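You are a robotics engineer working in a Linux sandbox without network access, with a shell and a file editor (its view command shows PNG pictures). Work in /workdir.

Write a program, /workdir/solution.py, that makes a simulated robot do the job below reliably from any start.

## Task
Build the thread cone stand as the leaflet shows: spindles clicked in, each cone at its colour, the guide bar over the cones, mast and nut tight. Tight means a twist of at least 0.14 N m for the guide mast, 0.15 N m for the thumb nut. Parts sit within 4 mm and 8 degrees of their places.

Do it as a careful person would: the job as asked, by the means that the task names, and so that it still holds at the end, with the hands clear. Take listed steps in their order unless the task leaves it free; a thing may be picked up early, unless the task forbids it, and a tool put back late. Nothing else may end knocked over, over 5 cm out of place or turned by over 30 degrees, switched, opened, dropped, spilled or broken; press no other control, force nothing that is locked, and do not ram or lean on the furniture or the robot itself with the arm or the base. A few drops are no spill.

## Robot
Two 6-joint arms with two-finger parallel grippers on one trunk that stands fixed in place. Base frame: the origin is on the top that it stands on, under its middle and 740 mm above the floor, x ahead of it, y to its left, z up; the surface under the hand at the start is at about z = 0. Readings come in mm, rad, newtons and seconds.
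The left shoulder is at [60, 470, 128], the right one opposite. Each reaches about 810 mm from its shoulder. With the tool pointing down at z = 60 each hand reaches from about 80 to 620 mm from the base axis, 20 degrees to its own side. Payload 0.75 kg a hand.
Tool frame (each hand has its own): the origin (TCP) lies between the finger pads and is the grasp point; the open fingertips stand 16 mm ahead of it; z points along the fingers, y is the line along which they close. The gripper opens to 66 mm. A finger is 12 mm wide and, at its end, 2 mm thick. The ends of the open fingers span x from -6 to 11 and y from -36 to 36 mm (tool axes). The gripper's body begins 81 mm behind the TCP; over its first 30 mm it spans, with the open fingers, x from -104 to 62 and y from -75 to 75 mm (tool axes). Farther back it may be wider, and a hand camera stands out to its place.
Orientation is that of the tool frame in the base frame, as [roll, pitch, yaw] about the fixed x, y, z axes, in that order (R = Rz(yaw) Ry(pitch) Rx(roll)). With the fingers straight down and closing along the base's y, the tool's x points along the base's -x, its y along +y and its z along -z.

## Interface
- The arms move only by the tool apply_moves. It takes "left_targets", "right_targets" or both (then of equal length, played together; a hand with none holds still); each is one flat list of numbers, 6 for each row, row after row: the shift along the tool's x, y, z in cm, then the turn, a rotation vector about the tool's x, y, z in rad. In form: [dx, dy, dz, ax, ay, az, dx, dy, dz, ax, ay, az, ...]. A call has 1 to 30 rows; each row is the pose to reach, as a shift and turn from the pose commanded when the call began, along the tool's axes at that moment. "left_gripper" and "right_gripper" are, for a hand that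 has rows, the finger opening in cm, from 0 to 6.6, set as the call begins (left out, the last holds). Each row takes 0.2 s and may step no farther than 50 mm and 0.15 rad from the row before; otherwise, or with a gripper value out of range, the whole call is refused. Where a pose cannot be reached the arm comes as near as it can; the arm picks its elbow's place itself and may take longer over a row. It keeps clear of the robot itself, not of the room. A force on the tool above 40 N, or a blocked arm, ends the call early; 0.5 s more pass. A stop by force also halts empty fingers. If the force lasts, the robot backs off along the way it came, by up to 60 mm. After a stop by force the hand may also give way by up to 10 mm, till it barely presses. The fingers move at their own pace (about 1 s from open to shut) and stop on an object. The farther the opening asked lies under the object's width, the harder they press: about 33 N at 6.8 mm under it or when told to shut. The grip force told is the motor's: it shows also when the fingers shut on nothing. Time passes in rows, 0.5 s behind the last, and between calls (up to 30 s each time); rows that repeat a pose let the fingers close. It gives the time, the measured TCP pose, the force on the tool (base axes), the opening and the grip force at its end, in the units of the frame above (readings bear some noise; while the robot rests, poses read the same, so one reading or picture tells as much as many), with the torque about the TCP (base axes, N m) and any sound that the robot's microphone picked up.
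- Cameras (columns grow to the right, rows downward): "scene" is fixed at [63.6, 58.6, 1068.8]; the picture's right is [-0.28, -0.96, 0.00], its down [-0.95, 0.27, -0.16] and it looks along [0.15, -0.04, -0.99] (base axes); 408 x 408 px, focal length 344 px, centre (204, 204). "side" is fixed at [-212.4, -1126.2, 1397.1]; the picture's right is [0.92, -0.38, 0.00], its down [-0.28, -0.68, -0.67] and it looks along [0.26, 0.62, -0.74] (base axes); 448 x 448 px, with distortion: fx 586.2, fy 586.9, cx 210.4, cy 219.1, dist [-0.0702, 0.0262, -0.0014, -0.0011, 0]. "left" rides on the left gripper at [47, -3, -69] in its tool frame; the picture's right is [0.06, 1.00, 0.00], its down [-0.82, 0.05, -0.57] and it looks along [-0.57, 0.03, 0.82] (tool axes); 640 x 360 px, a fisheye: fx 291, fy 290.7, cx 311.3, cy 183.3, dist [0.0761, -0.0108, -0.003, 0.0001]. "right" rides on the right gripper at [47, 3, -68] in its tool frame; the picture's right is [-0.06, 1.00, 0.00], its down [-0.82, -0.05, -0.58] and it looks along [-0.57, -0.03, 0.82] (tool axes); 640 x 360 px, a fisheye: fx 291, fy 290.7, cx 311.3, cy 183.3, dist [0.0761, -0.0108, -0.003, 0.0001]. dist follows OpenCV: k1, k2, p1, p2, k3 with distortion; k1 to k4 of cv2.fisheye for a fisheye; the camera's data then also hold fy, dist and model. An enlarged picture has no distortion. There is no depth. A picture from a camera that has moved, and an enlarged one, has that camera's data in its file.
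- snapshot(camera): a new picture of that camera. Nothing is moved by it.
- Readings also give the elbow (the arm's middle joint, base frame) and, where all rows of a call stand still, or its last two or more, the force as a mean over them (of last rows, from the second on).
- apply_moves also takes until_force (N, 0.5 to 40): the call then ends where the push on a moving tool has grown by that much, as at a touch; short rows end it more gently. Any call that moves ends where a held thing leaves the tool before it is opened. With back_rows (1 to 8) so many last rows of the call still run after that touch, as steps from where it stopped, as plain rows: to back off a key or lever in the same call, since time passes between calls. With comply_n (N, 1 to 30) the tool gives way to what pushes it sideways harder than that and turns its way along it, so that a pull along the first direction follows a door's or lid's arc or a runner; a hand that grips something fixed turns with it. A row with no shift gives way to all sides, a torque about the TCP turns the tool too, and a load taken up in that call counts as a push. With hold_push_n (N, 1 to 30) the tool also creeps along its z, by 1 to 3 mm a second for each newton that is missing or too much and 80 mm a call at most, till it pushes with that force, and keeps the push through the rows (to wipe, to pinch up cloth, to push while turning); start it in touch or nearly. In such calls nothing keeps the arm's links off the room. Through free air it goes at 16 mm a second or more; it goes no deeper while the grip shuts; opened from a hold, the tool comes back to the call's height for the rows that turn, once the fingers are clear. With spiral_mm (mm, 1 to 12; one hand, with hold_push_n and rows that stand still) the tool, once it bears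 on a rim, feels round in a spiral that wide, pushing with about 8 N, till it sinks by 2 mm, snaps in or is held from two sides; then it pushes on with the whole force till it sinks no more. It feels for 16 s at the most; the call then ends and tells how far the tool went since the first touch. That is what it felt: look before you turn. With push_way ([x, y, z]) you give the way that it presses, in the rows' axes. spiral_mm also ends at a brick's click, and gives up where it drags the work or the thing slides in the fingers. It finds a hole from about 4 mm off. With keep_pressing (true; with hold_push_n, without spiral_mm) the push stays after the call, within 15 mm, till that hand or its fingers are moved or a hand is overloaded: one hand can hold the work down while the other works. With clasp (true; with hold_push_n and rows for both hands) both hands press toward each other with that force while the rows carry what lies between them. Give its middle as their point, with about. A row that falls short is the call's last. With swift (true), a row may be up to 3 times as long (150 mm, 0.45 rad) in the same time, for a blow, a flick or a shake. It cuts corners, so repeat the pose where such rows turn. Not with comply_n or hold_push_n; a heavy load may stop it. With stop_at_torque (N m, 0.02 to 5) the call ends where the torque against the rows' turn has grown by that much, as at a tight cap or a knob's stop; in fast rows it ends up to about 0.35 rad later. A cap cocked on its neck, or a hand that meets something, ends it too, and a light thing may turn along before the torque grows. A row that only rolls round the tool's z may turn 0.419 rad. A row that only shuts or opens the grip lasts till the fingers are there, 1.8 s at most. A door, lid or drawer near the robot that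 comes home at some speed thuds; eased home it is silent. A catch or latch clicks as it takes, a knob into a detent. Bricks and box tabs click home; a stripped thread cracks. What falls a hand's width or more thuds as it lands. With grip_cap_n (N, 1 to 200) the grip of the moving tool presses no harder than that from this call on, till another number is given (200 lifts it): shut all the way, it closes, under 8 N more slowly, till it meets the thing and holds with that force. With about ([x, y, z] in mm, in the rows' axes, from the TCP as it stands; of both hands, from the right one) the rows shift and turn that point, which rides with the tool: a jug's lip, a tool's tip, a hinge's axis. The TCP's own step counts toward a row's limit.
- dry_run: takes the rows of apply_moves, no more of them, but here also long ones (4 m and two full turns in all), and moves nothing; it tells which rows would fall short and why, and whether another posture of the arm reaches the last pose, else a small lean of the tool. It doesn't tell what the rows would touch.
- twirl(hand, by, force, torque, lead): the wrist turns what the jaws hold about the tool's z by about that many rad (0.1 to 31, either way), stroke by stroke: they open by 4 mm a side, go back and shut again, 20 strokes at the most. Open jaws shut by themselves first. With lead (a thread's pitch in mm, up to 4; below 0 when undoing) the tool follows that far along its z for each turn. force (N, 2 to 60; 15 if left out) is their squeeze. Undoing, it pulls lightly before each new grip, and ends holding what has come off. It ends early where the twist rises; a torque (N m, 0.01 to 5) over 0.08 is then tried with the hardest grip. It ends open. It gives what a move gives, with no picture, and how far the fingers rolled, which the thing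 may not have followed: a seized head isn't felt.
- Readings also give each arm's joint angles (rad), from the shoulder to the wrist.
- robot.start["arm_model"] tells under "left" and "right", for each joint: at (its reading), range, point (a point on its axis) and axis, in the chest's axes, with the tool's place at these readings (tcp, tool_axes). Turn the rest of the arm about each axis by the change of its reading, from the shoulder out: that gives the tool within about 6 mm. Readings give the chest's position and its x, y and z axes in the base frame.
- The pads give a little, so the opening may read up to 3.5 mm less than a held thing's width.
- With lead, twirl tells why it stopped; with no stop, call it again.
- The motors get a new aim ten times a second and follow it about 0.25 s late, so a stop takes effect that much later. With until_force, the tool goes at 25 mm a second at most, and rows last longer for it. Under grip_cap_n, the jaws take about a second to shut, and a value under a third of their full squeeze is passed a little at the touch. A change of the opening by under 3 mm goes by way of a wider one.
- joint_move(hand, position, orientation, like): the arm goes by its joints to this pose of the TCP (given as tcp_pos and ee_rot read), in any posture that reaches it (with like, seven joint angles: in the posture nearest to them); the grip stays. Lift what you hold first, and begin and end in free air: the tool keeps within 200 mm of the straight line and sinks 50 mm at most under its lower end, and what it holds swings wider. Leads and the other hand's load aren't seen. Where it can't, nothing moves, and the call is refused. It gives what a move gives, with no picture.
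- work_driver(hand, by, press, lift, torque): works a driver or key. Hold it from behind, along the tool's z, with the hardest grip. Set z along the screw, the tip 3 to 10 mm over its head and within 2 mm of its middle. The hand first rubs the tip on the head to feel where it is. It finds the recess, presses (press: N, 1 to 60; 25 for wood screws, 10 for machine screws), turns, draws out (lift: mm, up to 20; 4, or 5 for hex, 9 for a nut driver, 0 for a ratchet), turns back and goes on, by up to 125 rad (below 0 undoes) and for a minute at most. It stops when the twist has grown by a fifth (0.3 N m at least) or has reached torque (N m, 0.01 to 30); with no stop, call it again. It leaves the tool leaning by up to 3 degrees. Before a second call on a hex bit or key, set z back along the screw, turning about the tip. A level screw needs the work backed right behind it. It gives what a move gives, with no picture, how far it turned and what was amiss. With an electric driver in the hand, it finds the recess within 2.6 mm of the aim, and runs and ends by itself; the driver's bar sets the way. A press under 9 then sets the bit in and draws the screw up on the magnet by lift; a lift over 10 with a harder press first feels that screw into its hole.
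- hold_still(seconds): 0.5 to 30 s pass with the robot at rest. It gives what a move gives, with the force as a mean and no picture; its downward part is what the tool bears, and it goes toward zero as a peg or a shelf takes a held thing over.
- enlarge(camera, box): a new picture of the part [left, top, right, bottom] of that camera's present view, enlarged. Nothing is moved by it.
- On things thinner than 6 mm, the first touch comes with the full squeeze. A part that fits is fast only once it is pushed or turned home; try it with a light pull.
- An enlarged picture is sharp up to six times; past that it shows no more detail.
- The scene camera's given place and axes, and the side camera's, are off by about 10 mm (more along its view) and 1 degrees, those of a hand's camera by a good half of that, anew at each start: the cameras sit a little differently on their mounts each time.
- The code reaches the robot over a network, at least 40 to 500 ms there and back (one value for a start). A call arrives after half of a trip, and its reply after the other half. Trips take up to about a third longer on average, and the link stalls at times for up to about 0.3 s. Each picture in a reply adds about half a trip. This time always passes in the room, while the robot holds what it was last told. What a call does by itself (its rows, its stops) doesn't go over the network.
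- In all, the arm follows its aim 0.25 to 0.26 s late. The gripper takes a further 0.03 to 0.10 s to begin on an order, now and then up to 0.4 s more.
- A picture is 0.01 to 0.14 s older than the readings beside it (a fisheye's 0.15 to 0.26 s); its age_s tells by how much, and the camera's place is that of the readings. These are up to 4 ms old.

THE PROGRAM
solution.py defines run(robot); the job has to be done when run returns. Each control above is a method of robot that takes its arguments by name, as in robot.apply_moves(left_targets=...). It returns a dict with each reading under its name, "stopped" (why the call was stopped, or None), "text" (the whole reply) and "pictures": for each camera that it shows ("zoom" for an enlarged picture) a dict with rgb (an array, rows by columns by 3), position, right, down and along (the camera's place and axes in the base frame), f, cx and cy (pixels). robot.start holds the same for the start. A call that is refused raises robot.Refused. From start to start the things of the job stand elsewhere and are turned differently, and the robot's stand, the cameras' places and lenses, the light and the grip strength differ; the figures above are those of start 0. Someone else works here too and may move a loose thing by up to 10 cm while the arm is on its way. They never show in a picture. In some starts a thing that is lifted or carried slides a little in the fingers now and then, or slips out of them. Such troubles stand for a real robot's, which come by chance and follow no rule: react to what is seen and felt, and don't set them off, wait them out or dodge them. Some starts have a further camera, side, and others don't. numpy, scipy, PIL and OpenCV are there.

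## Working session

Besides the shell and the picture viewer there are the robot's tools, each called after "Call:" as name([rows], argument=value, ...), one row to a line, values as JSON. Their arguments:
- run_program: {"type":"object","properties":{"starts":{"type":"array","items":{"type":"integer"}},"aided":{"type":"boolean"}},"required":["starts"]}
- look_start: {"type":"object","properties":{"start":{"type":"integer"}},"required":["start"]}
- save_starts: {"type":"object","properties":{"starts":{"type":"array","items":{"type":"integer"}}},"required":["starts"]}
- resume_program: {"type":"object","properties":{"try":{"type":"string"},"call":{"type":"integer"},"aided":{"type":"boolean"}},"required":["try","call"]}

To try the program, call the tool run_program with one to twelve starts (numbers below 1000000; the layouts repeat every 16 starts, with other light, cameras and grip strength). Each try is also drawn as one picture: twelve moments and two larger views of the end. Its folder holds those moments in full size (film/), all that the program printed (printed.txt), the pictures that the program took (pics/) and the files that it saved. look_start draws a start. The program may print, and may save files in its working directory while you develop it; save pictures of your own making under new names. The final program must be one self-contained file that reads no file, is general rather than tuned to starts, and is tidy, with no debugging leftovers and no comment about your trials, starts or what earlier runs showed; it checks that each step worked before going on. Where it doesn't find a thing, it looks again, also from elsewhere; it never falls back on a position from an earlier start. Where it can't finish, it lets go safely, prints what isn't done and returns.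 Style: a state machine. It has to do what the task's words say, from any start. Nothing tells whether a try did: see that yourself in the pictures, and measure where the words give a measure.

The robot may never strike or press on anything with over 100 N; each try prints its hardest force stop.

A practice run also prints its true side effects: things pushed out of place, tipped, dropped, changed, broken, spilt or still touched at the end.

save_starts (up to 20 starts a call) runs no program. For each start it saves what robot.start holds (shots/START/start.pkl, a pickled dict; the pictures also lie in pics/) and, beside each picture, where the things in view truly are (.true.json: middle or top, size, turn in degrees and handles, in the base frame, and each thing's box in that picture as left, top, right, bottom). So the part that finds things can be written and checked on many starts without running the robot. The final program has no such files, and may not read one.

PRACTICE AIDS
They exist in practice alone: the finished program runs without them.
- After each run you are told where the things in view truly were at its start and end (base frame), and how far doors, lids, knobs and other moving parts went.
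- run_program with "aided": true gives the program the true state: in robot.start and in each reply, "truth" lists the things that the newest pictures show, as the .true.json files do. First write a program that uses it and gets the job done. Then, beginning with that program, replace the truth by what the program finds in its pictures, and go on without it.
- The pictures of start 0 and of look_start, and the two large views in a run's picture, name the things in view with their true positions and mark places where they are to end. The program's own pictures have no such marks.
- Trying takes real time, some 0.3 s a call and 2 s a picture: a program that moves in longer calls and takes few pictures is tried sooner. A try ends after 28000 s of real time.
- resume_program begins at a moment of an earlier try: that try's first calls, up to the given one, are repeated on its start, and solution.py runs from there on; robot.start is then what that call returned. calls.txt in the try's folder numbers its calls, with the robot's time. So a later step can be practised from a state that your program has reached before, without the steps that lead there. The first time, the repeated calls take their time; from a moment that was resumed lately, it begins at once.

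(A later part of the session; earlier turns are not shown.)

```bash
cd /workdir; cat tmp/s.sh; cat dev/yd.py; cat dev/dj.py | head -120; for s in 84 88 90 92; do echo == $s; grep -nE "TROUBLE|ERROR|DROPPED|STOP" runs/033_start$s/notes.txt | cut -c1-200 | head -24; done
```

```text
s () 
{ 
    grep -v "  look\|    try\|CHOOSE\|CALIBRATE\|RECOVER" runs/$1/notes.txt | awk -F'[][]' -v a=$2 -v b=$3 '$2>=a && $2<=b' | cut -c1-${4:-210}
}

# practice only: lets go of some parts on their way, to exercise the recovery
DROPS={}
_mgo=Mover.go
def mgo(self,goal,grip=None,pace=40.0):
    arm=self.arm
    if not DROPS:
        DROPS['rng']=rng=np.random.default_rng(int(arm.link.robot.start['pictures']['scene']['rgb'].astype(int).sum()))
        DROPS['kinds']=list(rng.choice(KINDS_TO_DROP,DROP_COUNT,replace=False)); note('DROP PLAN',*DROPS['kinds'])
    rng,part=DROPS['rng'],arm.part
    if part and part.kind.name in DROPS['kinds'] and (part.kind.name in('mast','bar','nut') or rng.random()<.45):
        DROPS['kinds'].remove(part.kind.name)
        def cut(rows,grip):
            Arm.follow(arm,rows[:max(1,int(len(rows)*rng.uniform(0.25,1.)))],grip,free=False)
            note('DROPPED',part,arm.held[:3,3]); print('let go of the',part,'at',arm.held[:3,3])
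            arm.fingers(arm.width+6); arm.fingers(0); arm.forget_command()
            raise Trouble('let go on purpose')
        arm.follow=cut
        try: return _mgo(self,goal,grip,pace)
        finally: del arm.follow
    return _mgo(self,goal,grip,pace)
Mover.go=mgo
KINDS_TO_DROP=['mast','spindle','adapter','cone','bar','nut']; DROP_COUNT=2


import os, pickle, sys, time, traceback
np.set_printoptions(linewidth=220,precision=1,suppress=True)
LOG=[]; STATE=['']; NOTES=open('notes.txt','a')
class Counter:
    def __init__(s,robot,n=0): s.__dict__.update(_r=robot,n=n,start=robot.start,Refused=robot.Refused,truth=robot.start.get('truth'))
    def __getattr__(s,name):
        f=getattr(s._r,name)
        def g(**k):
            s.n+=1; r=f(**k)
            if r.get('truth'): s.truth=r['truth']
            new={k:v for k,v in r.items() if not k.startswith(('left','right','chest')) and k not in('time_s','text','pictures','truth','stopped')}
            if name=='dry_run' and 'short' in r['text']: note('  DRY',r['text'][:150])
            if r.get('heard') or r.get('stopped'): note('  reply',name,r.get('heard'),(r.get('stopped') or '')[:75])
            return r
        return g
def note(*a):
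    print(f'[{JOB.link.robot.n if JOB else 0}]',*a,file=NOTES,flush=True)
JOB=None
def _name(shape): return next((k for k,o in globals().items() if o is shape),None)
_picture=Link.picture
def picture(self,camera,box=None):
    v=_picture(self,camera,box); v.n=self.robot.n; v.file=f"{v.n:03d}_{camera if box is None else 'zoom'}.png"; v.state=STATE[0]; v.fits=[]; v.camera=camera
    v.q={h.side:h.q for h in JOB.hands}.get(camera); flush(); LOG.append(v); return v
Link.picture=picture
def flush():
    for i,v in enumerate(LOG[:-8]):
        if not isinstance(v,dict): LOG[i]=slim(v)
def slim(v):
    if isinstance(v,dict): return v
    d={k:x for k,x in v.__dict__.items() if k not in('rgb','cache')}; d['covers']=[(_name(s),T) for s,T in v.covers]; return d
_fit_shape=fit_shape
def fit_shape(shape,prior,spread,views,*a,**k):
    r=_fit_shape(shape,prior,spread,views,*a,**k); d=difference(r[0],prior)
    if hasattr(views[0],'fits'): views[0].fits.append((_name(shape),prior,spread,r[0],r[1]))
    if STATE[0] not in('survey','search'):
        rel=inverse(JOB.layout.base)@r[0]
        note('  fit',_name(shape),'%.2f'%r[1],'moved',d[:3],np.degrees(d[3:]),'at',rel[:3,3],np.degrees(rel[:2,2]),'sd',length(r[2][:3]).round(2).tolist())
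    return r
_fit_edges=Bench.fit_edges
def fit_edges(self,view,doubt,*a,**k):
    T=view.T; r=_fit_edges(self,view,doubt,*a,**k); d=difference(view.T,T); view.edges=r[2:]; view.predicted=T
    note('  look',r[2:],d[:3],np.degrees(d[3:]),'sd %.1f'%np.sqrt(np.diag(doubt)[:3].max()),'base',r[1][:2,3],'%.2f'%np.degrees(yaw_of(r[1]))); return r
Bench.fit_edges=fit_edges
TRACE=[]
def tracing(name):
    f=getattr(Arm,name)
    def g(self,*a,**k):
        r=f(self,*a,**k); p=carry(inverse(JOB.layout.base),self.held[:3,3] if self.part else self.tool[:3,3]); TRACE.append(f"{name[:2]}{p[0]:.1f},{p[1]:.1f},{p[2]:.1f}"+(f"(F{self.force[2]:.0f})" if name=='sink' else '')); return r
    setattr(Arm,name,g)
for _n in('steer','sink','glide'): tracing(_n)
_follow=Arm.follow
def follow(self,path,grip=None,free=True,**k):
    _follow(self,path,grip,free,**k)
    if free and len(path) and np.abs(path[-1]-self.q).max()>.022: note('  MISS',(path[-1]-self.q)*1000,self.learnt_lag.ravel()*1000)
Arm.follow=follow
_twist=Hand.twist
def twist(self):
    r=_twist(self); TRACE.append('%.2f:%.2f'%(self.q[5],r)); return r
Hand.twist=twist
def traced(cls,name):
    f=getattr(cls,name)
    def g(self,*a,**k):
        del TRACE[:-1]
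        try: r=f(self,*a,**k)
        except Trouble: note(' ',name,'FAILED',*TRACE); raise
        note(' ',name,r if r is not None else '',*TRACE,'tw %.2f'%_twist(self) if name=='stroke' else ''); return r
    setattr(cls,name,g)
for _n in('feed','lower','click','settle','stroke'): traced(Hand,_n)
_fingers=Arm.fingers
def fingers(self,opening,*a,**k):
    _fingers(self,opening,*a,**k)
    if opening==0: note('  shut',self.width,self.read('finger_force'))
Arm.fingers=fingers
_take=Surveyor.take_stock
def take_stock(self,finder,*a):
    L=self.layout; before={p:p.T for p in L.parts}; t=time.process_time(); _take(self,finder,*a); n=JOB.link.robot.n
    note('  stock %.0fs'%(time.process_time()-t),'lost',*map(str,L.lost()),'|',*[f"{p}:{p.T[:3,3]},{np.degrees(tilt_of(p.T)):.0f}".replace('  ',' ') for p in L.parts if p.T is not None and (before[p] is None or p.shape.apart(before[p],p.T)>5)])
    im=np.ascontiguousarray(finder.view.rgb[:,:,::-1].clip(0,255).astype(np.uint8)); cv2.imwrite(f'table_{n}.jpg',im,[cv2.IMWRITE_JPEG_QUALITY,97])
    pickle.dump({k:x for k,x in finder.view.__dict__.items() if k in('size','focal','centre','fisheye','told','T','hand')},open(f'table_{n}.pkl','wb'))
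    for s,T in L.solids():
        for u in finder.view.project(carry(T,Sighting(s,T,finder.view,True).points)): cv2.circle(im,tuple(np.clip(u,-9,5000).round().astype(int).tolist()),0,(255,0,255),-1)
    cv2.imwrite(f'stock_{n}.jpg',im)
Surveyor.take_stock=take_stock
_ffit=Finder.fit
def ffit(self,part,T):
    r=_ffit(self,part,T)
    if r[0]>.3 and JOB.troubles: note('    try',part,'%.2f'%r[0],r[1][:3,3],'%.0f'%np.degrees(tilt_of(r[1])))
    return r
Finder.fit=ffit
def checkpoint(job,state):
    G=globals(); named={id(v):k for k,v in G.items() if (isinstance(v,type) and v.__module__==View.__module__) or (k.isupper() and k!='JOB' and type(v).__module__==View.__module__)}
    for k,v in KINDS.items():
        named[id(v)]='@kind:'+k
    class P(pickle.Pickler):
        def persistent_id(s,o):
            if o is job.link.robot: return '@robot'
            if o is job.layout.pictures: return '@pictures'
            if any(o is h.lens.rgb for h in job.hands): return '@none'
            for c,b in job.surveyor.backgrounds.items():
                if o is b:
                    f=os.path.abspath(f'bg_{c}.pkl')
                    if not os.path.exists(f): pickle.dump([x.astype(np.float16) for x in b],open(f,'wb'))
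                    return '@bg:'+c
            if isinstance(o,dict) and 'pictures' in o and o is job.link.readings: return '@readings'
            return named.get(id(o))
    for h in job.hands: h.newest=(None,None)
    with open(f'ck_{job.link.robot.n}.pkl','wb') as f: pickle.dump((job.link.robot.n,state.__name__,{k:v for k,v in job.link.readings.items() if k!='pictures'}),f); P(f).dump(job)
def restore(path,robot):
    with open(path,'rb') as f:
        n,state,readings=pickle.load(f); c=Counter(robot,n)
        class U(pickle.Unpickler):
            def persistent_load(s,k):
                return tuple(x.astype(np.float32) for x in pickle.load(open(os.path.dirname(path)+f'/bg_{k[4:]}.pkl','rb'))) if k.startswith('@bg:') else c if k=='@robot' else None if k=='@none' else readings if k=='@readings' else Bench().pictures if k=='@pictures' else KINDS[k[6:]] if k.startswith('@kind:') else globals()[k]
        job=U(f).load()
    return job,getattr(job,state)
def tru(name,cam='scene'):
    return [(t['centre'],t.get('tilt'),t['yaw']) for t in JOB.link.robot.snapshot(camera=cam).get('truth',[]) if name in t['name']]
RESUME=None; UNTIL=None
== 84
174:[282] DROPPED adapter [369.3 401.7 179.9]
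177:[284] TROUBLE let go on purpose
269:[437] DROPPED black cone [ 335.  -137.   139.8]
272:[439] TROUBLE let go on purpose
309:[477] TROUBLE the left arm was stopped: stopped in row 5 (left hand): the force on the tool passed its limit at 40 N (the readings are from after the stop); the commanded pose is now the measured 
== 88
124:[221] DROPPED spindle [324.5  95.9 119.8]
127:[223] TROUBLE let go on purpose
178:[274] TROUBLE the fingers did not close on the spindle
210:[298] TROUBLE the fingers did not close on the spindle
234:[322] TROUBLE the fingers did not close on the spindle
259:[347] TROUBLE the fingers did not close on the spindle
282:[367] TROUBLE the spindle is not where it was
311:[385] TROUBLE the spindle has shifted
334:[404] TROUBLE the spindle is not where it was
365:[429] TROUBLE the fingers did not close on the spindle
389:[453] TROUBLE the fingers did not close on the spindle
413:[478] TROUBLE the fingers did not close on the spindle
437:[503] TROUBLE the fingers did not close on the spindle
461:[524] TROUBLE the fingers did not close on the spindle
484:[544] TROUBLE the spindle is not where it was
514:[566] TROUBLE the spindle is not where it was
544:[586] TROUBLE the spindle has shifted
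== 90
104:[206] DROPPED spindle [303.  -10.6 109.8]
107:[208] TROUBLE let go on purpose
175:[279] TROUBLE no hand gets at the spindle
199:[306] TROUBLE the fingers do not get to their place
223:[335] TROUBLE the fingers do not get to their place
276:[384] TROUBLE the spindle is not where it was
306:[404] TROUBLE the spindle has shifted
338:[429] TROUBLE the fingers did not close on the spindle
361:[448] TROUBLE the spindle is not where it was
390:[467] TROUBLE the spindle has shifted
421:[487] TROUBLE the spindle has shifted
452:[508] TROUBLE the spindle has shifted
482:[529] TROUBLE the spindle has shifted
512:[551] TROUBLE the spindle is not where it was
542:[575] TROUBLE the spindle has shifted
572:[598] TROUBLE no hand gets at the spindle
594:[618] TROUBLE no hand gets at the spindle
== 92
87:[172] DROPPED spindle [ 316.6 -171.9  139.7]
89:[174] TROUBLE let go on purpose
177:[289] TROUBLE the spindle is not where it was
207:[312] TROUBLE the spindle is not where it was
240:[341] TROUBLE the spindle is not where it was
295:[370] TROUBLE the spindle is not where it was
391:[480] TROUBLE the fingers did not close on the spindle
495:[588] TROUBLE the fingers did not close on the spindle
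519:[621] TROUBLE the fingers did not close on the spindle
543:[651] TROUBLE the fingers did not close on the spindle
567:[681] TROUBLE the fingers did not close on the spindle
591:[712] TROUBLE the fingers did not close on the spindle
```

```bash
cd /workdir; . tmp/s.sh; s 033_start84 435 500 260; echo; s 033_start88 220 350 240 | tail -40
```

```text
[436]   fit CONE 0.68 moved [-0.2 -0.3  0.5] [-0.5  0.8 -0. ] at [  30.5 -224.8   38.8] [0.9 0.2] sd [0.07, 0.09, 0.11]
[436] PLACE t=846 real 906 
[437] DROPPED black cone [ 335.  -137.   139.8]
[438]   reply apply_moves thud 
[439]   shut 0.0 21.3
[439] TROUBLE let go on purpose
[441] SURVEY t=858 real 917 
[455]   stock 4s lost black cone |
[465]   stock 12s lost | black cone:[-66.4 -82.3 24.8],99
[465] PICK t=864 real 1000 left amber cone -> amber cone at +50 mm h=56 lean=60
[469]   fit CONE 0.77 moved [ 0.3  0.2 -1.3] [ 0.5  0.2 -0. ] at [  45.1 -302.9    9.3] [ 0.4 -0.5] sd [0.16, 0.26, 0.04]
[473]   settle  gl41.3,-299.6,68.4 st42.5,-299.7,68.6 st43.7,-300.1,68.0 
[474]   shut 38.5 32.1
[476]   fit CONE 0.63 moved [ 0.5 -1.  -0.4] [-0.8 -0.3  0. ] at [  47.3 -302.7   36.5] [0.4 0.4] sd [0.11, 0.17, 0.07]
[476] PLACE t=922 real 1022 
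[477]   reply apply_moves None stopped in row 5 (left hand): the force on the tool passed its limit at 40 
[477] TROUBLE the left arm was stopped: stopped in row 5 (left hand): the force on the tool passed its limit at 40 N (the readings are from after the stop); the commanded pose is now the measured one
[477] CARRY_ON t=925 real 1025 
[480]   fit CONE 0.77 moved [ 3.9 -8.  -0.4] [-11.   -5.4  -0.2] at [  40.9 -280.3   28.3] [-1.2  2.6] sd [0.1, 0.15, 0.04]
[480] PLACE t=927 real 1029 
[484]   fit CONE 0.72 moved [ 0.1  0.2 -0.2] [ 0. -0. -0.] at [  1.8  52.4 113.6] [-0.1 -0.5] sd [0.09, 0.17, 0.04]
[489]   feed True gl0.1,51.3,99.4 st0.0,49.9,98.7 si2.0,48.3,92.0(F-1) si2.0,48.3,88.2(F0) 
[493]   lower  si2.0,48.3,88.2(F0) gl2.1,47.7,70.4 gl1.4,47.9,52.3 gl1.2,48.6,34.3 si0.8,48.4,33.1(F5) 
[493] LET_GO t=952 real 1051 
[495] INSPECT t=956 real 1053 
[497]   fit CONE 0.71 moved [-0.3 -0.  -0.4] [-1.2 -0.6  0. ] at [ 0.5 48.6 32.8] [0.2 0.5] sd [0.07, 0.14, 0.07]
[497] PICK t=956 real 1063 right cream cone -> None h=56 lean=15

[243]   settle  gl-60.3,307.2,72.5 st-59.7,307.8,71.2 
[244]   shut 4.8 22.6
[246]   fit SPINDLE 0.78 moved [-0.1  0.1 -0.1] [-0.1  0.4 -0. ] at [-58.2 307.8  42.7] [0.  0.2] sd [0.24, 0.18, 0.43]
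[246] PLACE t=586 real 572 
[249]   fit SPINDLE 0.81 moved [ 0.2  0.1 -0.2] [ 0.2 -0.   0. ] at [  0.  118.5  44.5] [-0.1 -0.2] sd [0.16, 0.21, 0.37]
[254]   feed True gl-0.1,117.5,29.5 st-0.5,117.3,28.3 st0.5,117.5,28.3 si0.1,118.4,20.7(F-0) 
[256]   lower  si0.1,118.4,20.7(F-0) gl-0.1,118.5,14.4 si-0.0,118.3,13.4(F4) 
[257]   reply apply_moves snap 
[257]   click  si-0.0,118.3,13.4(F4) si-0.2,118.5,12.5(F7) 
[257] LET_GO t=606 real 591 
[259] INSPECT t=610 real 593 
[261]   fit SPINDLE 0.83 moved [ 0.3 -0.2 -1. ] [-0.4 -0.4 -0. ] at [  0.1 118.1  11.6] [ 0.4 -0.6] sd [0.7, 1.04, 0.69]
[261] PICK t=610 real 599 right spindle -> spindle at -50 mm h=54 lean=30
[267]   fit SPINDLE 0.41 moved [-7.6  6.4  0.7] [2.6 1.7 0.1] at [-89.  134.6   9.5] [-0.4 -1.8] sd [0.18, 0.52, 0.71]
[273]   settle  gl-89.2,131.1,68.3 st-89.7,132.0,68.7 st-90.0,131.2,66.6 gl-89.9,129.5,67.6 st-89.0,131.1,70.7 
[274]   shut 0.0 18.1
[274] TROUBLE the fingers did not close on the spindle
[277] SURVEY t=647 real 618 
[290]   stock 3s lost | spindle:[238.8 77.8  8.9],1
[290] PICK t=658 real 650 right spindle -> spindle at -50 mm h=54 lean=30
[294]   fit SPINDLE 0.41 moved [-4.3  6.9  1. ] [-0.2 -2.7  0.1] at [-89.3 134.6   9.9] [-2.6  1.5] sd [0.17, 0.46, 0.64]
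[297]   settle  gl-93.6,134.8,70.2 st-93.0,135.0,69.8 
[298]   shut 0.0 18.1
[298] TROUBLE the fingers did not close on the spindle
[301] SURVEY t=694 real 669 
[314]   stock 1s lost |
[314] PICK t=704 real 688 right spindle -> spindle at -50 mm h=54 lean=30
[318]   fit SPINDLE 0.46 moved [ 0.2  0.1 -0.1] [-0.4  2.5 -0.1] at [-89.1 134.9   9.8] [-0.1  1.8] sd [0.12, 0.37, 0.5]
[321]   settle  gl-88.9,133.8,68.3 st-89.9,135.4,69.1 
[322]   shut 0.0 18.6
[322] TROUBLE the fingers did not close on the spindle
[324] SURVEY t=738 real 702 
[336]   stock 1s lost |
[336] PICK t=748 real 718 right spindle -> spindle at -50 mm h=54 lean=30
[340]   fit SPINDLE 0.37 moved [-0.1  0.3  1.7] [-0.4  1.6 -0.1] at [-89.1 135.2  11.5] [1.5 2.2] sd [0.12, 0.39, 0.53]
[340]   fit SPINDLE 0.62 moved [-3.2 -2.5  4.2] [-1.8 -5.4  0.2] at [-92.2 132.4  14. ] [-5.6  3.6] sd [0.1, 0.4, 0.58]
[346]   settle  gl-98.6,135.3,73.1 st-97.7,135.7,73.1 st-97.2,134.6,71.5 st-97.5,134.4,71.1 gl-99.3,133.9,75.0 
[347]   shut 0.0 18.5
[347] TROUBLE the fingers did not close on the spindle
[350] SURVEY t=786 real 735 
```

```bash
cd /workdir; cat src/c_arm.py src/f_room.py
```

```text
# ---------------------------------------------------------------- arms

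class Trouble(Exception):
    """A step did not work out; the state machine looks again and decides anew."""


class Linkage:
    """Nominal kinematics of one arm. Angles: base, shoulder, elbow, roll, pitch, spin."""

    JOINTS = [0, 1, 3, 4, 5, 6]

    def __init__(self, model, chest):
        points = np.array(model["point"], float)[self.JOINTS] + chest
        axes = np.array(model["axis"], float)[self.JOINTS]
        tcp = np.array(model["tcp"], float) + chest
        self.shoulder, elbow, wrist = points[1], points[2], points[4]
        self.upper, self.fore, self.hand = length(elbow - self.shoulder), length(wrist - elbow), length(tcp - wrist)
        self.sign = np.ones(6)
        self.sign[[0, 3, 5]] = np.sign([axes[0, 2], axes[3] @ (wrist - elbow), axes[5] @ (tcp - wrist)])
        q = np.array(model["at"])[self.JOINTS] * self.sign
        outward = (elbow - self.shoulder) @ about(2, q[0])
        self.crank = np.arctan2(outward[0], outward[2]) - q[1]
        self.limits = np.sort(np.array(model["range"], float)[self.JOINTS] * self.sign[:, None], axis=1)
        self.start = pose(nearest_rotation(np.array(model["tool_axes"], float).T), tcp)

    def forward(self, q):
        """The tool's pose, the elbow and the wrist."""
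        base = about(2, q[..., 0])
        elbow = self.shoulder + (base @ about(1, q[..., 1] + self.crank))[..., 2] * self.upper
        fore = base @ about(1, q[..., 1] + q[..., 2])
        wrist = elbow + fore[..., 2] * self.fore
        R = fore @ about(2, q[..., 3]) @ about(1, q[..., 4]) @ about(2, q[..., 5])
        return pose(R, wrist + R[..., 2] * self.hand), elbow, wrist

    def backward(self, T):
        w = T[..., :3, 3] - T[..., :3, 2] * self.hand - self.shoulder
        out = np.hypot(w[..., 0], w[..., 1])
        cosine = (out ** 2 + w[..., 2] ** 2 - self.upper ** 2 - self.fore ** 2) / (2 * self.upper * self.fore)
        bend = np.arccos(np.clip(cosine, -1, 1))
        lift = np.arctan2(out, w[..., 2]) - np.arctan2(self.fore * np.sin(bend), self.upper + self.fore * np.cos(bend))
        base = np.arctan2(w[..., 1], w[..., 0])
        M = np.swapaxes(about(2, base) @ about(1, lift + bend), -1, -2) @ T[..., :3, :3]
        return np.stack([base, lift - self.crank, bend + self.crank, np.arctan2(M[..., 1, 2], M[..., 0, 2]),
                         np.arccos(np.clip(M[..., 2, 2], -1, 1)), np.arctan2(M[..., 2, 1], -M[..., 2, 0])], -1)

    def jacobian(self, q):
        """How the tool shifts and turns (rows) with each joint (columns)."""
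        moved = self.forward(q + 1e-5 * np.eye(6))[0]
        return difference(moved, self.forward(q)[0]).T / 1e-5

    def weight(self, q):
        """Rough torques of the arm's own weight on each joint, in N m."""
        T, elbow, wrist = self.forward(q)
        base = about(2, q[..., 0])
        fore = unit(wrist - elbow)
        pitch = (base @ about(1, q[..., 1] + q[..., 2]) @ about(2, q[..., 3]))[..., 1]
        masses = [(0.8, (self.shoulder + elbow) / 2), (0.7, (elbow + wrist) / 2), (0.75, carry(T, [-15, 0, -105]))]
        joints = [(base[..., 1], self.shoulder, 0), (base[..., 1], elbow, 1), (fore, wrist, 2), (pitch, wrist, 2)]
        torques = np.zeros(q.shape)
        for k, (axis, origin, first) in enumerate(joints):
            for mass, middle in masses[first:]:
                torques[..., k + 1] += (np.cross(middle - origin, -0.00981 * mass * UP) * axis).sum(-1)
        return torques

    def slack(self, q):
        """How far (rad) a posture stays from the joints' limits and from the singular postures."""
        room = np.minimum(q - self.limits[:, 0], self.limits[:, 1] - q).min(-1)
        return np.minimum(room, np.minimum(q[..., 2] - self.crank - 0.12, q[..., 4] - 0.12))


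class Calibration:
    """Where tool and camera truly are for given readings, learnt from located pictures.

    Parameters: joint offsets (6), sag under weight (4), shift and tilt of the arm's foot (5),
    shift and turn of the camera on its mount (6).
    """

    SPREAD = np.r_[[0.04, 0.03, 0.03, 0.05, 0.05, 0.06], [0.002, 0.004, 0.008, 0.008],
                   [25, 25, 8, 0.004, 0.004], [8, 6, 8, 0.012, 0.012, 0.012]]
    USUAL = np.r_[np.zeros(6), [0, -0.002, -0.005, -0.004], np.zeros(11)]
    SCATTER = np.r_[[0.25] * 3, [0.0007] * 3]

    def __init__(self, linkage, camera):
        self.linkage = linkage
        self.told_mount = inverse(linkage.start) @ camera
        self.theta = self.USUAL.copy()
        self.cov = np.diag(self.SPREAD ** 2)
        self.sightings = []
        self.mount_sighting = None

    def foot(self, theta):
        shoulder = pose(p=self.linkage.shoulder)
        return nudged(shoulder, np.r_[theta[10:15], 0]) @ inverse(shoulder)

    def bias(self, q, theta):
        return theta[:6] + np.r_[0, theta[6:10], 0] * self.linkage.weight(q)

    def tool(self, q, theta=None):
        theta = self.theta if theta is None else theta
        return self.foot(theta) @ self.linkage.forward(q + self.bias(q, theta))[0]

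    def mount(self, theta=None):
        return nudged(self.told_mount, (self.theta if theta is None else theta)[15:])

    def camera(self, q, theta=None):
        return self.tool(q, theta) @ self.mount(theta)

    def posture(self, T):
        """The readings at which the tool truly has the pose T."""
        q = self.linkage.backward(inverse(self.foot(self.theta)) @ T)
        return q - self.bias(q - self.theta[:6], self.theta)

    def doubt(self, q):
        """Covariance of the camera's predicted pose."""
        here = self.camera(q)
        J = np.array([difference(self.camera(q, self.theta + step), here) for step in np.diag(self.SPREAD) * 1e-3])
        J = J.T / (self.SPREAD * 1e-3)
        return J @ self.cov @ J.T + np.diag((2 * self.SCATTER) ** 2)

    @staticmethod
    def root(information, scatter):
        capped = information - information @ np.linalg.solve(information + np.diag(scatter ** -2.0), information)
        values, vectors = np.linalg.eigh((capped + capped.T) / 2)
        return (vectors * np.sqrt(np.maximum(values, 0))).T

    def learn_mount(self, mount, information):
        self.mount_sighting = (mount, self.root(information, np.r_[[0.15] * 3, [0.002] * 3]))
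        self.refit()

    def learn(self, q, camera, information):
        """Takes in a located picture; it replaces an older one from nearly the same posture."""
        self.sightings = [s for s in self.sightings if np.abs(s[0] - q).max() > 0.08]
        self.sightings.append((q, camera, self.root(information, self.SCATTER)))
        self.refit()

    def refit(self):
        def misfits(theta):
            rows = []
            if self.sightings:
                q, cameras, roots = (np.array(column) for column in zip(*self.sightings))
                rows.append((roots @ difference(self.camera(q, theta), cameras)[..., None])[..., 0])
            if self.mount_sighting:
                mount, root = self.mount_sighting
                rows.append([root @ difference(self.mount(theta), mount)])
            return np.concatenate(rows)

        for repeat in range(4):
            r = misfits(self.theta)
            J = np.stack([misfits(self.theta + step) - r for step in np.diag(self.SPREAD) * 1e-4], -1) / 1e-4
            trust = 1 / np.sqrt(1 + (r ** 2).sum(1) / 20) if repeat else np.ones(len(r))
            J, r = (J * trust[:, None, None]).reshape(-1, len(self.theta)), (r * trust[:, None]).ravel()
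            H = J.T @ J + np.eye(len(self.theta))
            self.theta = self.theta - np.linalg.solve(H, J.T @ r + (self.theta - self.USUAL) / self.SPREAD) * self.SPREAD
        self.cov = np.linalg.inv(H) * np.outer(self.SPREAD, self.SPREAD)


class Link:
    """The connection to the robot; it keeps the newest readings."""

    def __init__(self, robot):
        self.robot = robot
        self.readings = robot.start
        self.heard = []

    def call(self, control, **arguments):
        try:
            reply = getattr(self.robot, control)(**arguments)
        except self.robot.Refused as refusal:
            raise Trouble(f"{control} was refused: {refusal}") from refusal
        if "time_s" in reply:
            self.readings = reply
            self.heard += re.findall(r"\w+", str(reply.get("heard") or ""))
        return reply

    def picture(self, camera, box=None):
        if box is None:
            return View(self.call("snapshot", camera=camera)["pictures"][camera])
        return View(self.call("enlarge", camera=camera, box=[int(round(edge)) for edge in box])["pictures"]["zoom"])


class Arm:
    """One arm: moves to true poses, making up for the joints' lag behind their commands."""

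    READING_NOISE = np.r_[[0.12] * 3, [0.0009] * 3, [0.0005] * 6]

    def __init__(self, link, side):
        start = link.robot.start
        self.link, self.side = link, side
        self.linkage = Linkage(start["arm_model"][side], np.array(start["chest position"], float))
        self.lens = View(start["pictures"][side])
        self.calibration = Calibration(self.linkage, self.lens.told)
        self.correction = np.eye(4)
        self.learnt_lag = np.zeros((2, 6))
        self.newest = (None, None)
        self.trail, self.barred = [], []
        self.forget_command()

    def read(self, name):
        return np.array(self.link.readings[f"{self.side}_{name}"], float)

    @property
    def q(self):
        """The posture: the joints' coarse readings, refined by the tool's."""
        if self.newest[0] is not self.link.readings:
            q = self.read("joint angles")[Linkage.JOINTS] * self.linkage.sign
            told = pose(Rotation.from_euler("xyz", self.read("ee_rot")).as_matrix(), self.read("tcp_pos"))
            misfit = np.r_[difference(told, self.linkage.forward(q)[0]), np.zeros(6)] / self.READING_NOISE
            J = np.r_[self.linkage.jacobian(q), np.eye(6)] / self.READING_NOISE[:, None]
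            self.newest = (self.link.readings, q + np.linalg.lstsq(J, misfit, rcond=None)[0])
        return self.newest[1].copy()

    @property
    def width(self):
        return float(self.read("width"))

    @property
    def force(self):
        return self.read("wrist_force")

    @property
    def tool(self):
        return self.tool_at(self.q)

    def tool_at(self, q):
        return self.correction @ self.calibration.tool(q)

    def posture(self, T):
        return self.calibration.posture(inverse(self.correction) @ T)

    def lag(self, q):
        """Command minus reading, for each joint when it moves backward (row 0) and forward (row 1)."""
        load = self.linkage.weight(q)
        back = np.array([-3.5, -13.0 - 5.7 * load[1], -11.0, -4.0, -5.0, -6.0])
        forth = np.array([3.5, 3.0 - 1.2 * load[1], 2.0, 4.0, 7.0, 6.0])
        return np.array([back, forth]) / 1000 + self.learnt_lag

    def own_room(self, q):
        """About how far the hand stays from where the robot keeps it off the arm's own foot."""
        x, y, _ = self.linkage.shoulder
        room = gaps([post(x, y, 84, 60), post(x, y, 40, 130)], placed(self.linkage.forward(q)[0], WIDE_HAND))
        return room - sum(20 * np.maximum(1 - np.abs(q - other).max(-1) / 0.3, 0) for other in self.barred)

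    def vet(self, batch, targets):
        """Rows near the robot's own body are tried dry: they would fall short without a word."""
        pole = gaps([post(0, 0, 75, 1200)], placed(self.linkage.forward(batch)[0], WIDE_HAND))
        room = np.minimum(self.own_room(batch), pole)
        if room.min() < 20 and "robot's body" in self.link.call("dry_run", **targets)["text"]:
            self.barred.append(batch[room.argmin()])
            raise Trouble(f"the {self.side} arm would meet the robot's body")

    def forget_command(self):
        """After the robot has moved by its own rules, the command is only roughly known."""
        self.middle = self.lag(self.q).mean(0)
        self.command = self.q + self.middle
        self.command_known = False

    def renew_command(self):
        """Sets the command anew where the arm stands. Only for free air."""
        self.forget_command()
        T = self.linkage.forward(self.command)[0]
        self.link.call("joint_move", hand=self.side, position=T[:3, 3].tolist(),
                       orientation=Rotation.from_matrix(T[:3, :3]).as_euler("xyz").tolist(),
                       like=np.insert(self.command * self.linkage.sign, 2, 0).tolist())
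        self.command_known = True

    def send(self, commands, grip=None, rest=1, **options):
        """Plays joint commands as rows, in as many calls as that takes. False if it was stopped."""
        rows = []
        for aim in commands:
            last = rows[-1] if rows else self.command
            step = difference(self.linkage.forward(aim)[0], self.linkage.forward(last)[0])
            pieces = int(max(length(step[:3]) / 44, length(step[3:]) / (0.135 if (aim - last)[:5].any() else 0.4))) + 1
            rows += [last + (aim - last) * (i + 1) / pieces for i in range(pieces)]
        rows += [rows[-1] if rows else self.command] * rest
        for first in range(0, len(rows), 30):
            batch = np.array(rows[first:first + 30])
            steps = inverse(self.linkage.forward(self.command)[0]) @ self.linkage.forward(batch)[0]
            targets = {f"{self.side}_targets": np.c_[steps[:, :3, 3] / 10, turn_vector(steps[:, :3, :3])].ravel().tolist()}
            if (batch != self.command).any():
                self.vet(batch, targets)
            arguments = {**targets, **options}
            if grip is not None and first == 0:
                arguments[f"{self.side}_gripper"] = float(np.clip(grip / 10, 0, 6.6))
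            reply = self.link.call("apply_moves", **arguments)
            self.command = batch[-1]
            if reply["stopped"]:
                self.forget_command()
                return False
        return True

    def follow(self, path, grip=None, free=True, **options):
        """Runs through postures (as read). In free air, what is left over at the end teaches the lag."""
        at = self.q
        commands, command, heading = [], self.command, np.zeros(6, int)
        for q in path:
            moves = np.abs(q - at) > 0.0018
            heading = np.where(moves, np.sign(q - at), heading).astype(int)
            at = np.where(moves | (heading * (q - at) > 0), q, at)
            back, forth = self.lag(q)
            command = np.select([heading > 0, heading < 0], [at + forth, at + back], command)
            commands.append(command)
        self.play(commands, grip=grip, **options)
        if free and np.abs(at - self.q).max() > 0.06:
            self.forget_command()
            raise Trouble(f"the {self.side} arm did not get there")
        if free and self.command_known:
            for joint in np.nonzero(heading)[0]:
                self.learnt_lag[int(heading[joint] > 0), joint] += 0.4 * np.clip((at - self.q)[joint], -0.01, 0.01)
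            self.learnt_lag = np.clip(self.learnt_lag, -0.02, 0.02)
        lag = self.lag(self.q)
        self.middle = lag.mean(0)
        if free:
            self.middle = np.where(heading, (self.middle + self.command - self.q - heading * (lag[1] - lag[0]) / 2) / 2, self.middle)

    def line(self, T, step=12.0):
        """Postures on the straight way to the pose T."""
        way = difference(T, self.tool)
        count = int(max(length(way[:3]) / step, length(way[3:]) / 0.1)) + 1
        return self.posture(blend(self.tool, T, np.arange(1, count + 1) / count))

    def glide(self, T, step=12.0, **options):
        path = self.line(T, step)
        if self.linkage.slack(path).min() < 0 or np.abs(np.diff(np.r_[[self.q], path], axis=0)).max() > 0.6:
            raise Trouble(f"the {self.side} arm cannot reach there")
        self.follow(path, **options)

    def levers(self, point):
        """How a point, given in the tool's frame, shifts (rows) with each joint (columns)."""
        J = self.linkage.jacobian(self.q)
        return J[:3] + np.cross(J[3:].T, self.tool[:3, :3] @ point).T

    def play(self, commands, **options):
        if not self.send(commands, **options):
            raise Trouble(f"the {self.side} arm was stopped: {self.link.readings['stopped']}")

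    def steer(self, point, shift):
        """One small step that shifts a point sideways. Only base and elbow move: the other joints stick and jump."""
        q, joints = self.q, [0, 2]
        J = self.levers(point)[:2, joints]
        step = 0.8 * np.linalg.solve(J.T @ J + 40 ** 2 * np.eye(2), J.T @ shift)
        back, forth = self.lag(q)[:, joints]
        way = np.clip(step * length(J.T) / 0.5, -1, 1)
        command = self.command.copy()
        command[joints] = (q + self.middle)[joints] + step + 0.38 * way * (forth - back)
        self.play([command], rest=0)
        self.middle[joints] += 0.5 * np.clip(step - (self.q - q)[joints], -0.003, 0.003)

    def sink(self, point, distance):
        """Lowers a point by the shoulder alone and tells how far it went. What is missing presses, with 2 N a mm."""
        q, before = self.q, carry(self.tool, point)[2]
        aim = q[1] + self.lag(q)[1, 1] - distance / self.levers(point)[2, 1]
        rows = np.tile(self.command, (int(distance / 3) + 2, 1))
        rows[:, 1] = np.linspace(self.command[1], aim, len(rows) + 1)[1:]
        self.play(rows)
        return before - carry(self.tool, point)[2]

    def relax(self):
        """Takes the push off the shoulder, so that the hand does not creep on."""
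        command = self.command.copy()
        command[1] = self.q[1] + self.lag(self.q)[:, 1].mean()
        self.play([command], rest=0)

    def spin(self, angle, step=0.38, **options):
        """Turns the last joint alone to that angle. False if it was stopped."""
        command = self.command
        rows = np.tile(command, (int(abs(angle - command[5]) / step) + 1, 1))
        rows[:, 5] = np.linspace(command[5], angle, len(rows) + 1)[1:]
        done = self.send(rows, **options)
        self.command[:5] = command[:5]
        return done

    def fingers(self, opening):
        self.play([], grip=opening, rest=3)


# ---------------------------------------------------------------- keeping clear of things

def block(T, half, round_=False):
    """An obstacle: a box, or a cylinder along z, with its middle at T."""
    return inverse(T), np.array(half, float), round_


def post(x, y, radius, top):
    return block(flat_pose(x, y, 0, top / 2), (radius, radius, top / 2), True)


def hand_balls(opening):
    """Balls (x, y, z, radius) that fill the hand, with some margin everywhere but at the fingertips."""
    balls = []
    for z in (14, 10, 5, -2, -10, -20, -32, -45, -55, -68):
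        back, front, inner, outer = (np.interp(-z, (-15, 15, 45, 55, 68), values) for values in
                                     ((-1.5, -12, -23, -26, -17), (8.7, 15, 26, 31, 24), (0, 3, 6, 7, 7), (1.5, 15, 27, 28, 28)))
        radius = 0.55 * (outer - inner)
        balls += [(x, side * (opening + inner + outer) / 2, z, radius)
                  for x in np.linspace(back + 0.8 * radius, front - 0.8 * radius, 4) for side in (-1, 1)]
    balls += [(x, y, -91, 17) for x in (-6, 21) for y in np.linspace(-63, 63, 8)]
    balls += [(40, 0, -81, 16), (54, 0, -81, 16), (-26, -12, -98, 13), (-26, 12, -98, 13)]
    balls += [(x, y, z + 0.4 * (-90 - x), 22) for x in (-90, -57) for y in (-11, 11) for z in (-124, -152, -180)]
    balls += [(0, 0, z, 38) for z in (-135, -165, -200)]
    balls = np.array(balls, float)
    balls[:, 3] += np.clip((5 - balls[:, 2]) / 15, 0, 3)
    return balls


WIDE_HAND = hand_balls(60) + (0, 0, 0, 30)


def gaps(blocks, balls):
    """The least distance to any block for each set of balls (..., n, 4)."""
    points, radii = balls[..., :3].reshape(-1, 3).astype(np.float32), balls[..., 3].ravel()
    least = np.full(len(points), 60.0)
    for T, half, round_ in blocks:
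        local = np.abs(points @ T[:3, :3].T.astype(np.float32) + T[:3, 3].astype(np.float32))
        near = np.nonzero((local[:, 0] < half[0] + 90) & (local[:, 1] < half[1] + 90) & (local[:, 2] < half[2] + 90))[0]
        out = local[near] - half
        if round_:
            out = np.c_[np.hypot(local[near, 0], local[near, 1]) - half[0], out[:, 2]]
        distance = length(np.maximum(out, 0)) + np.minimum(out.max(1, initial=-1e9), 0)
        least[near] = np.minimum(least[near], distance - radii[near])
    return least.reshape(balls.shape[:-1]).min(-1)


def placed(T, balls):
    points = carry(T, balls[:, :3])
    return np.concatenate([points, np.broadcast_to(balls[:, 3:], points.shape[:-1] + (1,))], -1)


class Mover:
    """Plans free ways for one arm among a list of blocks."""

    def __init__(self, arm, blocks, opening, load=None):
        self.arm, self.blocks = arm, blocks
        self.balls = hand_balls(opening) if load is None else np.r_[hand_balls(opening), load]

    def body(self, q):
        """Balls that fill the hand, its load and the forearm in these postures."""
        _, elbow, wrist = self.arm.linkage.forward(q + self.arm.calibration.theta[:6])
        fore = elbow[..., None, :] + (wrist - elbow)[..., None, :] * np.linspace(0, 0.9, 7)[:, None]
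        fore = np.concatenate([fore + self.arm.calibration.theta[10:13], np.full(fore.shape[:-1] + (1,), 45.0)], -1)
        return np.concatenate([placed(self.arm.tool_at(q), self.balls), fore], -2)

    def clearance(self, q):
        return np.minimum(gaps(self.blocks, self.body(q)), self.arm.own_room(q) + 10)

    def rate(self, poses, least=0.8):
        """A cost for each of n short runs of poses (n, k, 4, 4); infinite if it is out of reach or blocked."""
        q = self.arm.posture(poses)
        reached = (self.arm.linkage.slack(q).min(1) > 0.07) & (np.abs(np.diff(q, axis=1)).max((1, 2), initial=0) < 0.7)
        room, own = np.full((2, len(q)), -99.0)
        if reached.any():
            room[reached], own[reached] = self.clearance(q[reached]).min(1), self.arm.own_room(q[reached]).min(1)
        _, _, elbow, roll, pitch, spin = np.moveaxis(np.abs(q), -1, 0)
        strain = 25 * np.maximum(1.15 - elbow, 0) + 4 * roll + 25 * np.maximum(0.6 - pitch, 0) + 5 * np.maximum(spin - 2.4, 0)
        return np.where(room > least, strain.max(1) + 60 / (2 + np.clip(room, 0, 25)) + 2 * np.maximum(10 - own, 0), np.inf)

    def between(self, a, b, step=14.0):
        """Postures from a (left out) to b, about step apart."""
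        probe = self.arm.linkage.forward(a + (b - a) * np.linspace(0, 1, 6)[:, None])[0]
        extremes = self.balls[np.r_[self.balls[:, :3].argmin(0), self.balls[:, :3].argmax(0)], :3]
        way = length(np.diff(carry(probe, extremes), axis=0)).max(1).sum()
        count = int(max(way / step, np.abs(b - a).max() / (step / 220))) + 1
        return a + (b - a) * (np.arange(1, count + 1) / count)[:, None]

    def raised(self, q, height, inward=0.0, back=0.0, aside=0.0):
        T = backed(self.arm.linkage.forward(q)[0], back)
        toward = unit((self.arm.linkage.shoulder - T[:3, 3]) * [1, 1, 0])
        lifted = self.arm.linkage.backward(shifted(T, height * UP + inward * toward + aside * np.cross(UP, toward)))
        lifted[2] = max(lifted[2], self.arm.linkage.crank + 0.25)
        return np.clip(lifted, *(self.arm.linkage.limits + [0.05, -0.05]).T)

    def exits(self, q, roundabout):
        """Short runs of postures that lead from q up and away."""
        lifts = [(30, 0, 0), (65, 0, 0), (0, 0, 60), (65, 40, 0), (110, 0, 0), (60, 0, 70), (110, 70, 0),
                 (160, 40, 0), (160, 120, 0), (120, 40, 80), (220, 150, 0)]
        detours = np.random.default_rng(0).uniform((0, -40, 0, -80), (70, 120, 50, 80), (50, 4)) if roundabout else lifts[1:5]
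        firsts = [self.raised(q, *detour) for detour in detours]
        runs = [[q]] + [[q, self.raised(q, *lift)] for lift in lifts] + [[q, first, self.raised(first, 140, 100)] for first in firsts]
        return runs + [[q, *self.arm.trail[skip:skip + 2]] for skip in (0, 1) if roundabout]

    def effort(self, way):
        """Long ways count against a route, and so does travel low over the table."""
        tcp = self.arm.linkage.forward(np.array(way))[0][:, :3, 3]
        steps, low = np.diff(tcp, axis=0), np.maximum(170 - np.minimum(tcp[1:, 2], tcp[:-1, 2]), 0)
        turning = np.abs(np.diff(way, axis=0))[:, 3:].max(1)
        return (length(steps) + 40 + 30 * turning + (length(steps[:, :2]) + 60 * turning) * low / 40).sum()

    def route(self, goal):
        """Corner postures of a free way to the goal; near its ends the margin shrinks to what is there."""
        ends = np.array([self.arm.q, goal])
        poses, room = self.arm.linkage.forward(ends)[0], self.clearance(ends)
        legs = {}

        def free(way, margin):
            for a, b in zip(way, way[1:]):
                key = (a.tobytes(), b.tobytes())
                if key not in legs:
                    path = self.between(a, b)
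                    away = difference(self.arm.linkage.forward(path)[0][:, None], poses)
                    legs[key] = self.clearance(path), length(away[..., :3]) + 100 * length(away[..., 3:])
                clearance, away = legs[key]
                if (clearance < np.minimum((room - 2 + 0.006 * margin * away).min(1), margin)).any():
                    return False
            return True

        for margin, roundabout in ((22, False), (13, False), (13, True), (6, True)):
            outs, ins = ([run for run in self.exits(q, roundabout) if free(run, margin)] for q in ends)
            for way in sorted((out + run[::-1] for out in outs for run in ins), key=self.effort)[:250]:
                if free(way, margin):
                    return way
        raise Trouble(f"the {self.arm.side} arm finds no free way")

    def go(self, goal, grip=None, pace=40.0):
        """Travels to a posture, slowly where things are near, and pauses at the corners."""
        corners, rows = self.route(goal), []
        for a, b in zip(corners, corners[1:]):
            fine = self.between(a, b, 4.0)
            speed = np.clip(self.clearance(fine), 10, pace)
            speed = np.minimum(speed, 12 + 2.5 * np.minimum(np.arange(len(fine)), np.arange(len(fine))[::-1]))
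            clock = np.floor(np.cumsum(4.0 / speed))
            rows += list(fine[:-1][np.diff(clock) > 0]) + [b, b]
        self.arm.trail = corners[::-1]
        self.arm.follow(rows, grip)
```

```bash
cd /workdir/dev; cat vw.py | head -40; N=4 python vw.py 033_start84 468 469 476 479 480 2>&1 | tail -3; cp ../tmp/a.png ../tmp/a84.png; N=4 python vw.py 033_start88 266 267 293 294 340 2>&1 | tail; sed -n '476,480p' ../runs/033_start84/calls.txt | cut -c1-900
```

```text
from core import *
# vw.py run n1 n2 ... (call numbers or ranges a-b or state regex) : pictures with fits drawn
import re,os
def views(run):
    d=glob.glob(f'/workdir/runs/{run}*')[0]; out=[]
    for e in pickle.load(open(d+'/views.pkl','rb')):
        v=View.__new__(View); v.__dict__.update(e); v.cache={}; v.covers=[(globals()[s],T) for s,T in e['covers']]; out.append(v)
    files=sorted([f for f in glob.glob(d+'/pics/*.png') if not os.path.basename(f).startswith('000')],key=lambda f:int(os.path.basename(f).split('_')[0]))[-len(out):]
    for v,f in zip(out,files): v.path=f
    return out
def rgb(v):
    v.rgb=cv2.imread(v.path)[:,:,::-1].astype(np.float32); return v
if __name__=='__main__':
    V=views(sys.argv[1]); ims=[]; size=int(os.environ.get('S',420)); n=int(os.environ.get('N',4))
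    for a in sys.argv[2:]:
        m=re.fullmatch(r'(\d+)(?:-(\d+))?(z?)',a)
        for v in V:
            if (int(m[1])<=v.n<=int(m[2] or m[1]) and (not m[3] or 'zoom' in v.file)) if m else re.search(a,v.state+' '+v.file+' '+' '.join(f[0] for f in v.fits)):
                rgb(v); im=overlay(v,globals()[v.fits[-1][0]],v.fits[-1][3]) if v.fits else cv2.convertScaleAbs(bgr(v),alpha=1.2)
                im=cv2.resize(im,(size,size*im.shape[0]//im.shape[1]),interpolation=cv2.INTER_AREA); cv2.putText(im,f"{v.n} {v.state} "+' '.join('%.2f'%f[4] for f in v.fits),(5,18),0,.55,(0,255,255),2); ims.append(im)
    montage(ims[:24],n)
476 922.6 s enlarge
477 925.2 s apply_moves
478 927.2 s apply_moves
479 927.5 s snapshot
480 928.1 s enlarge
```

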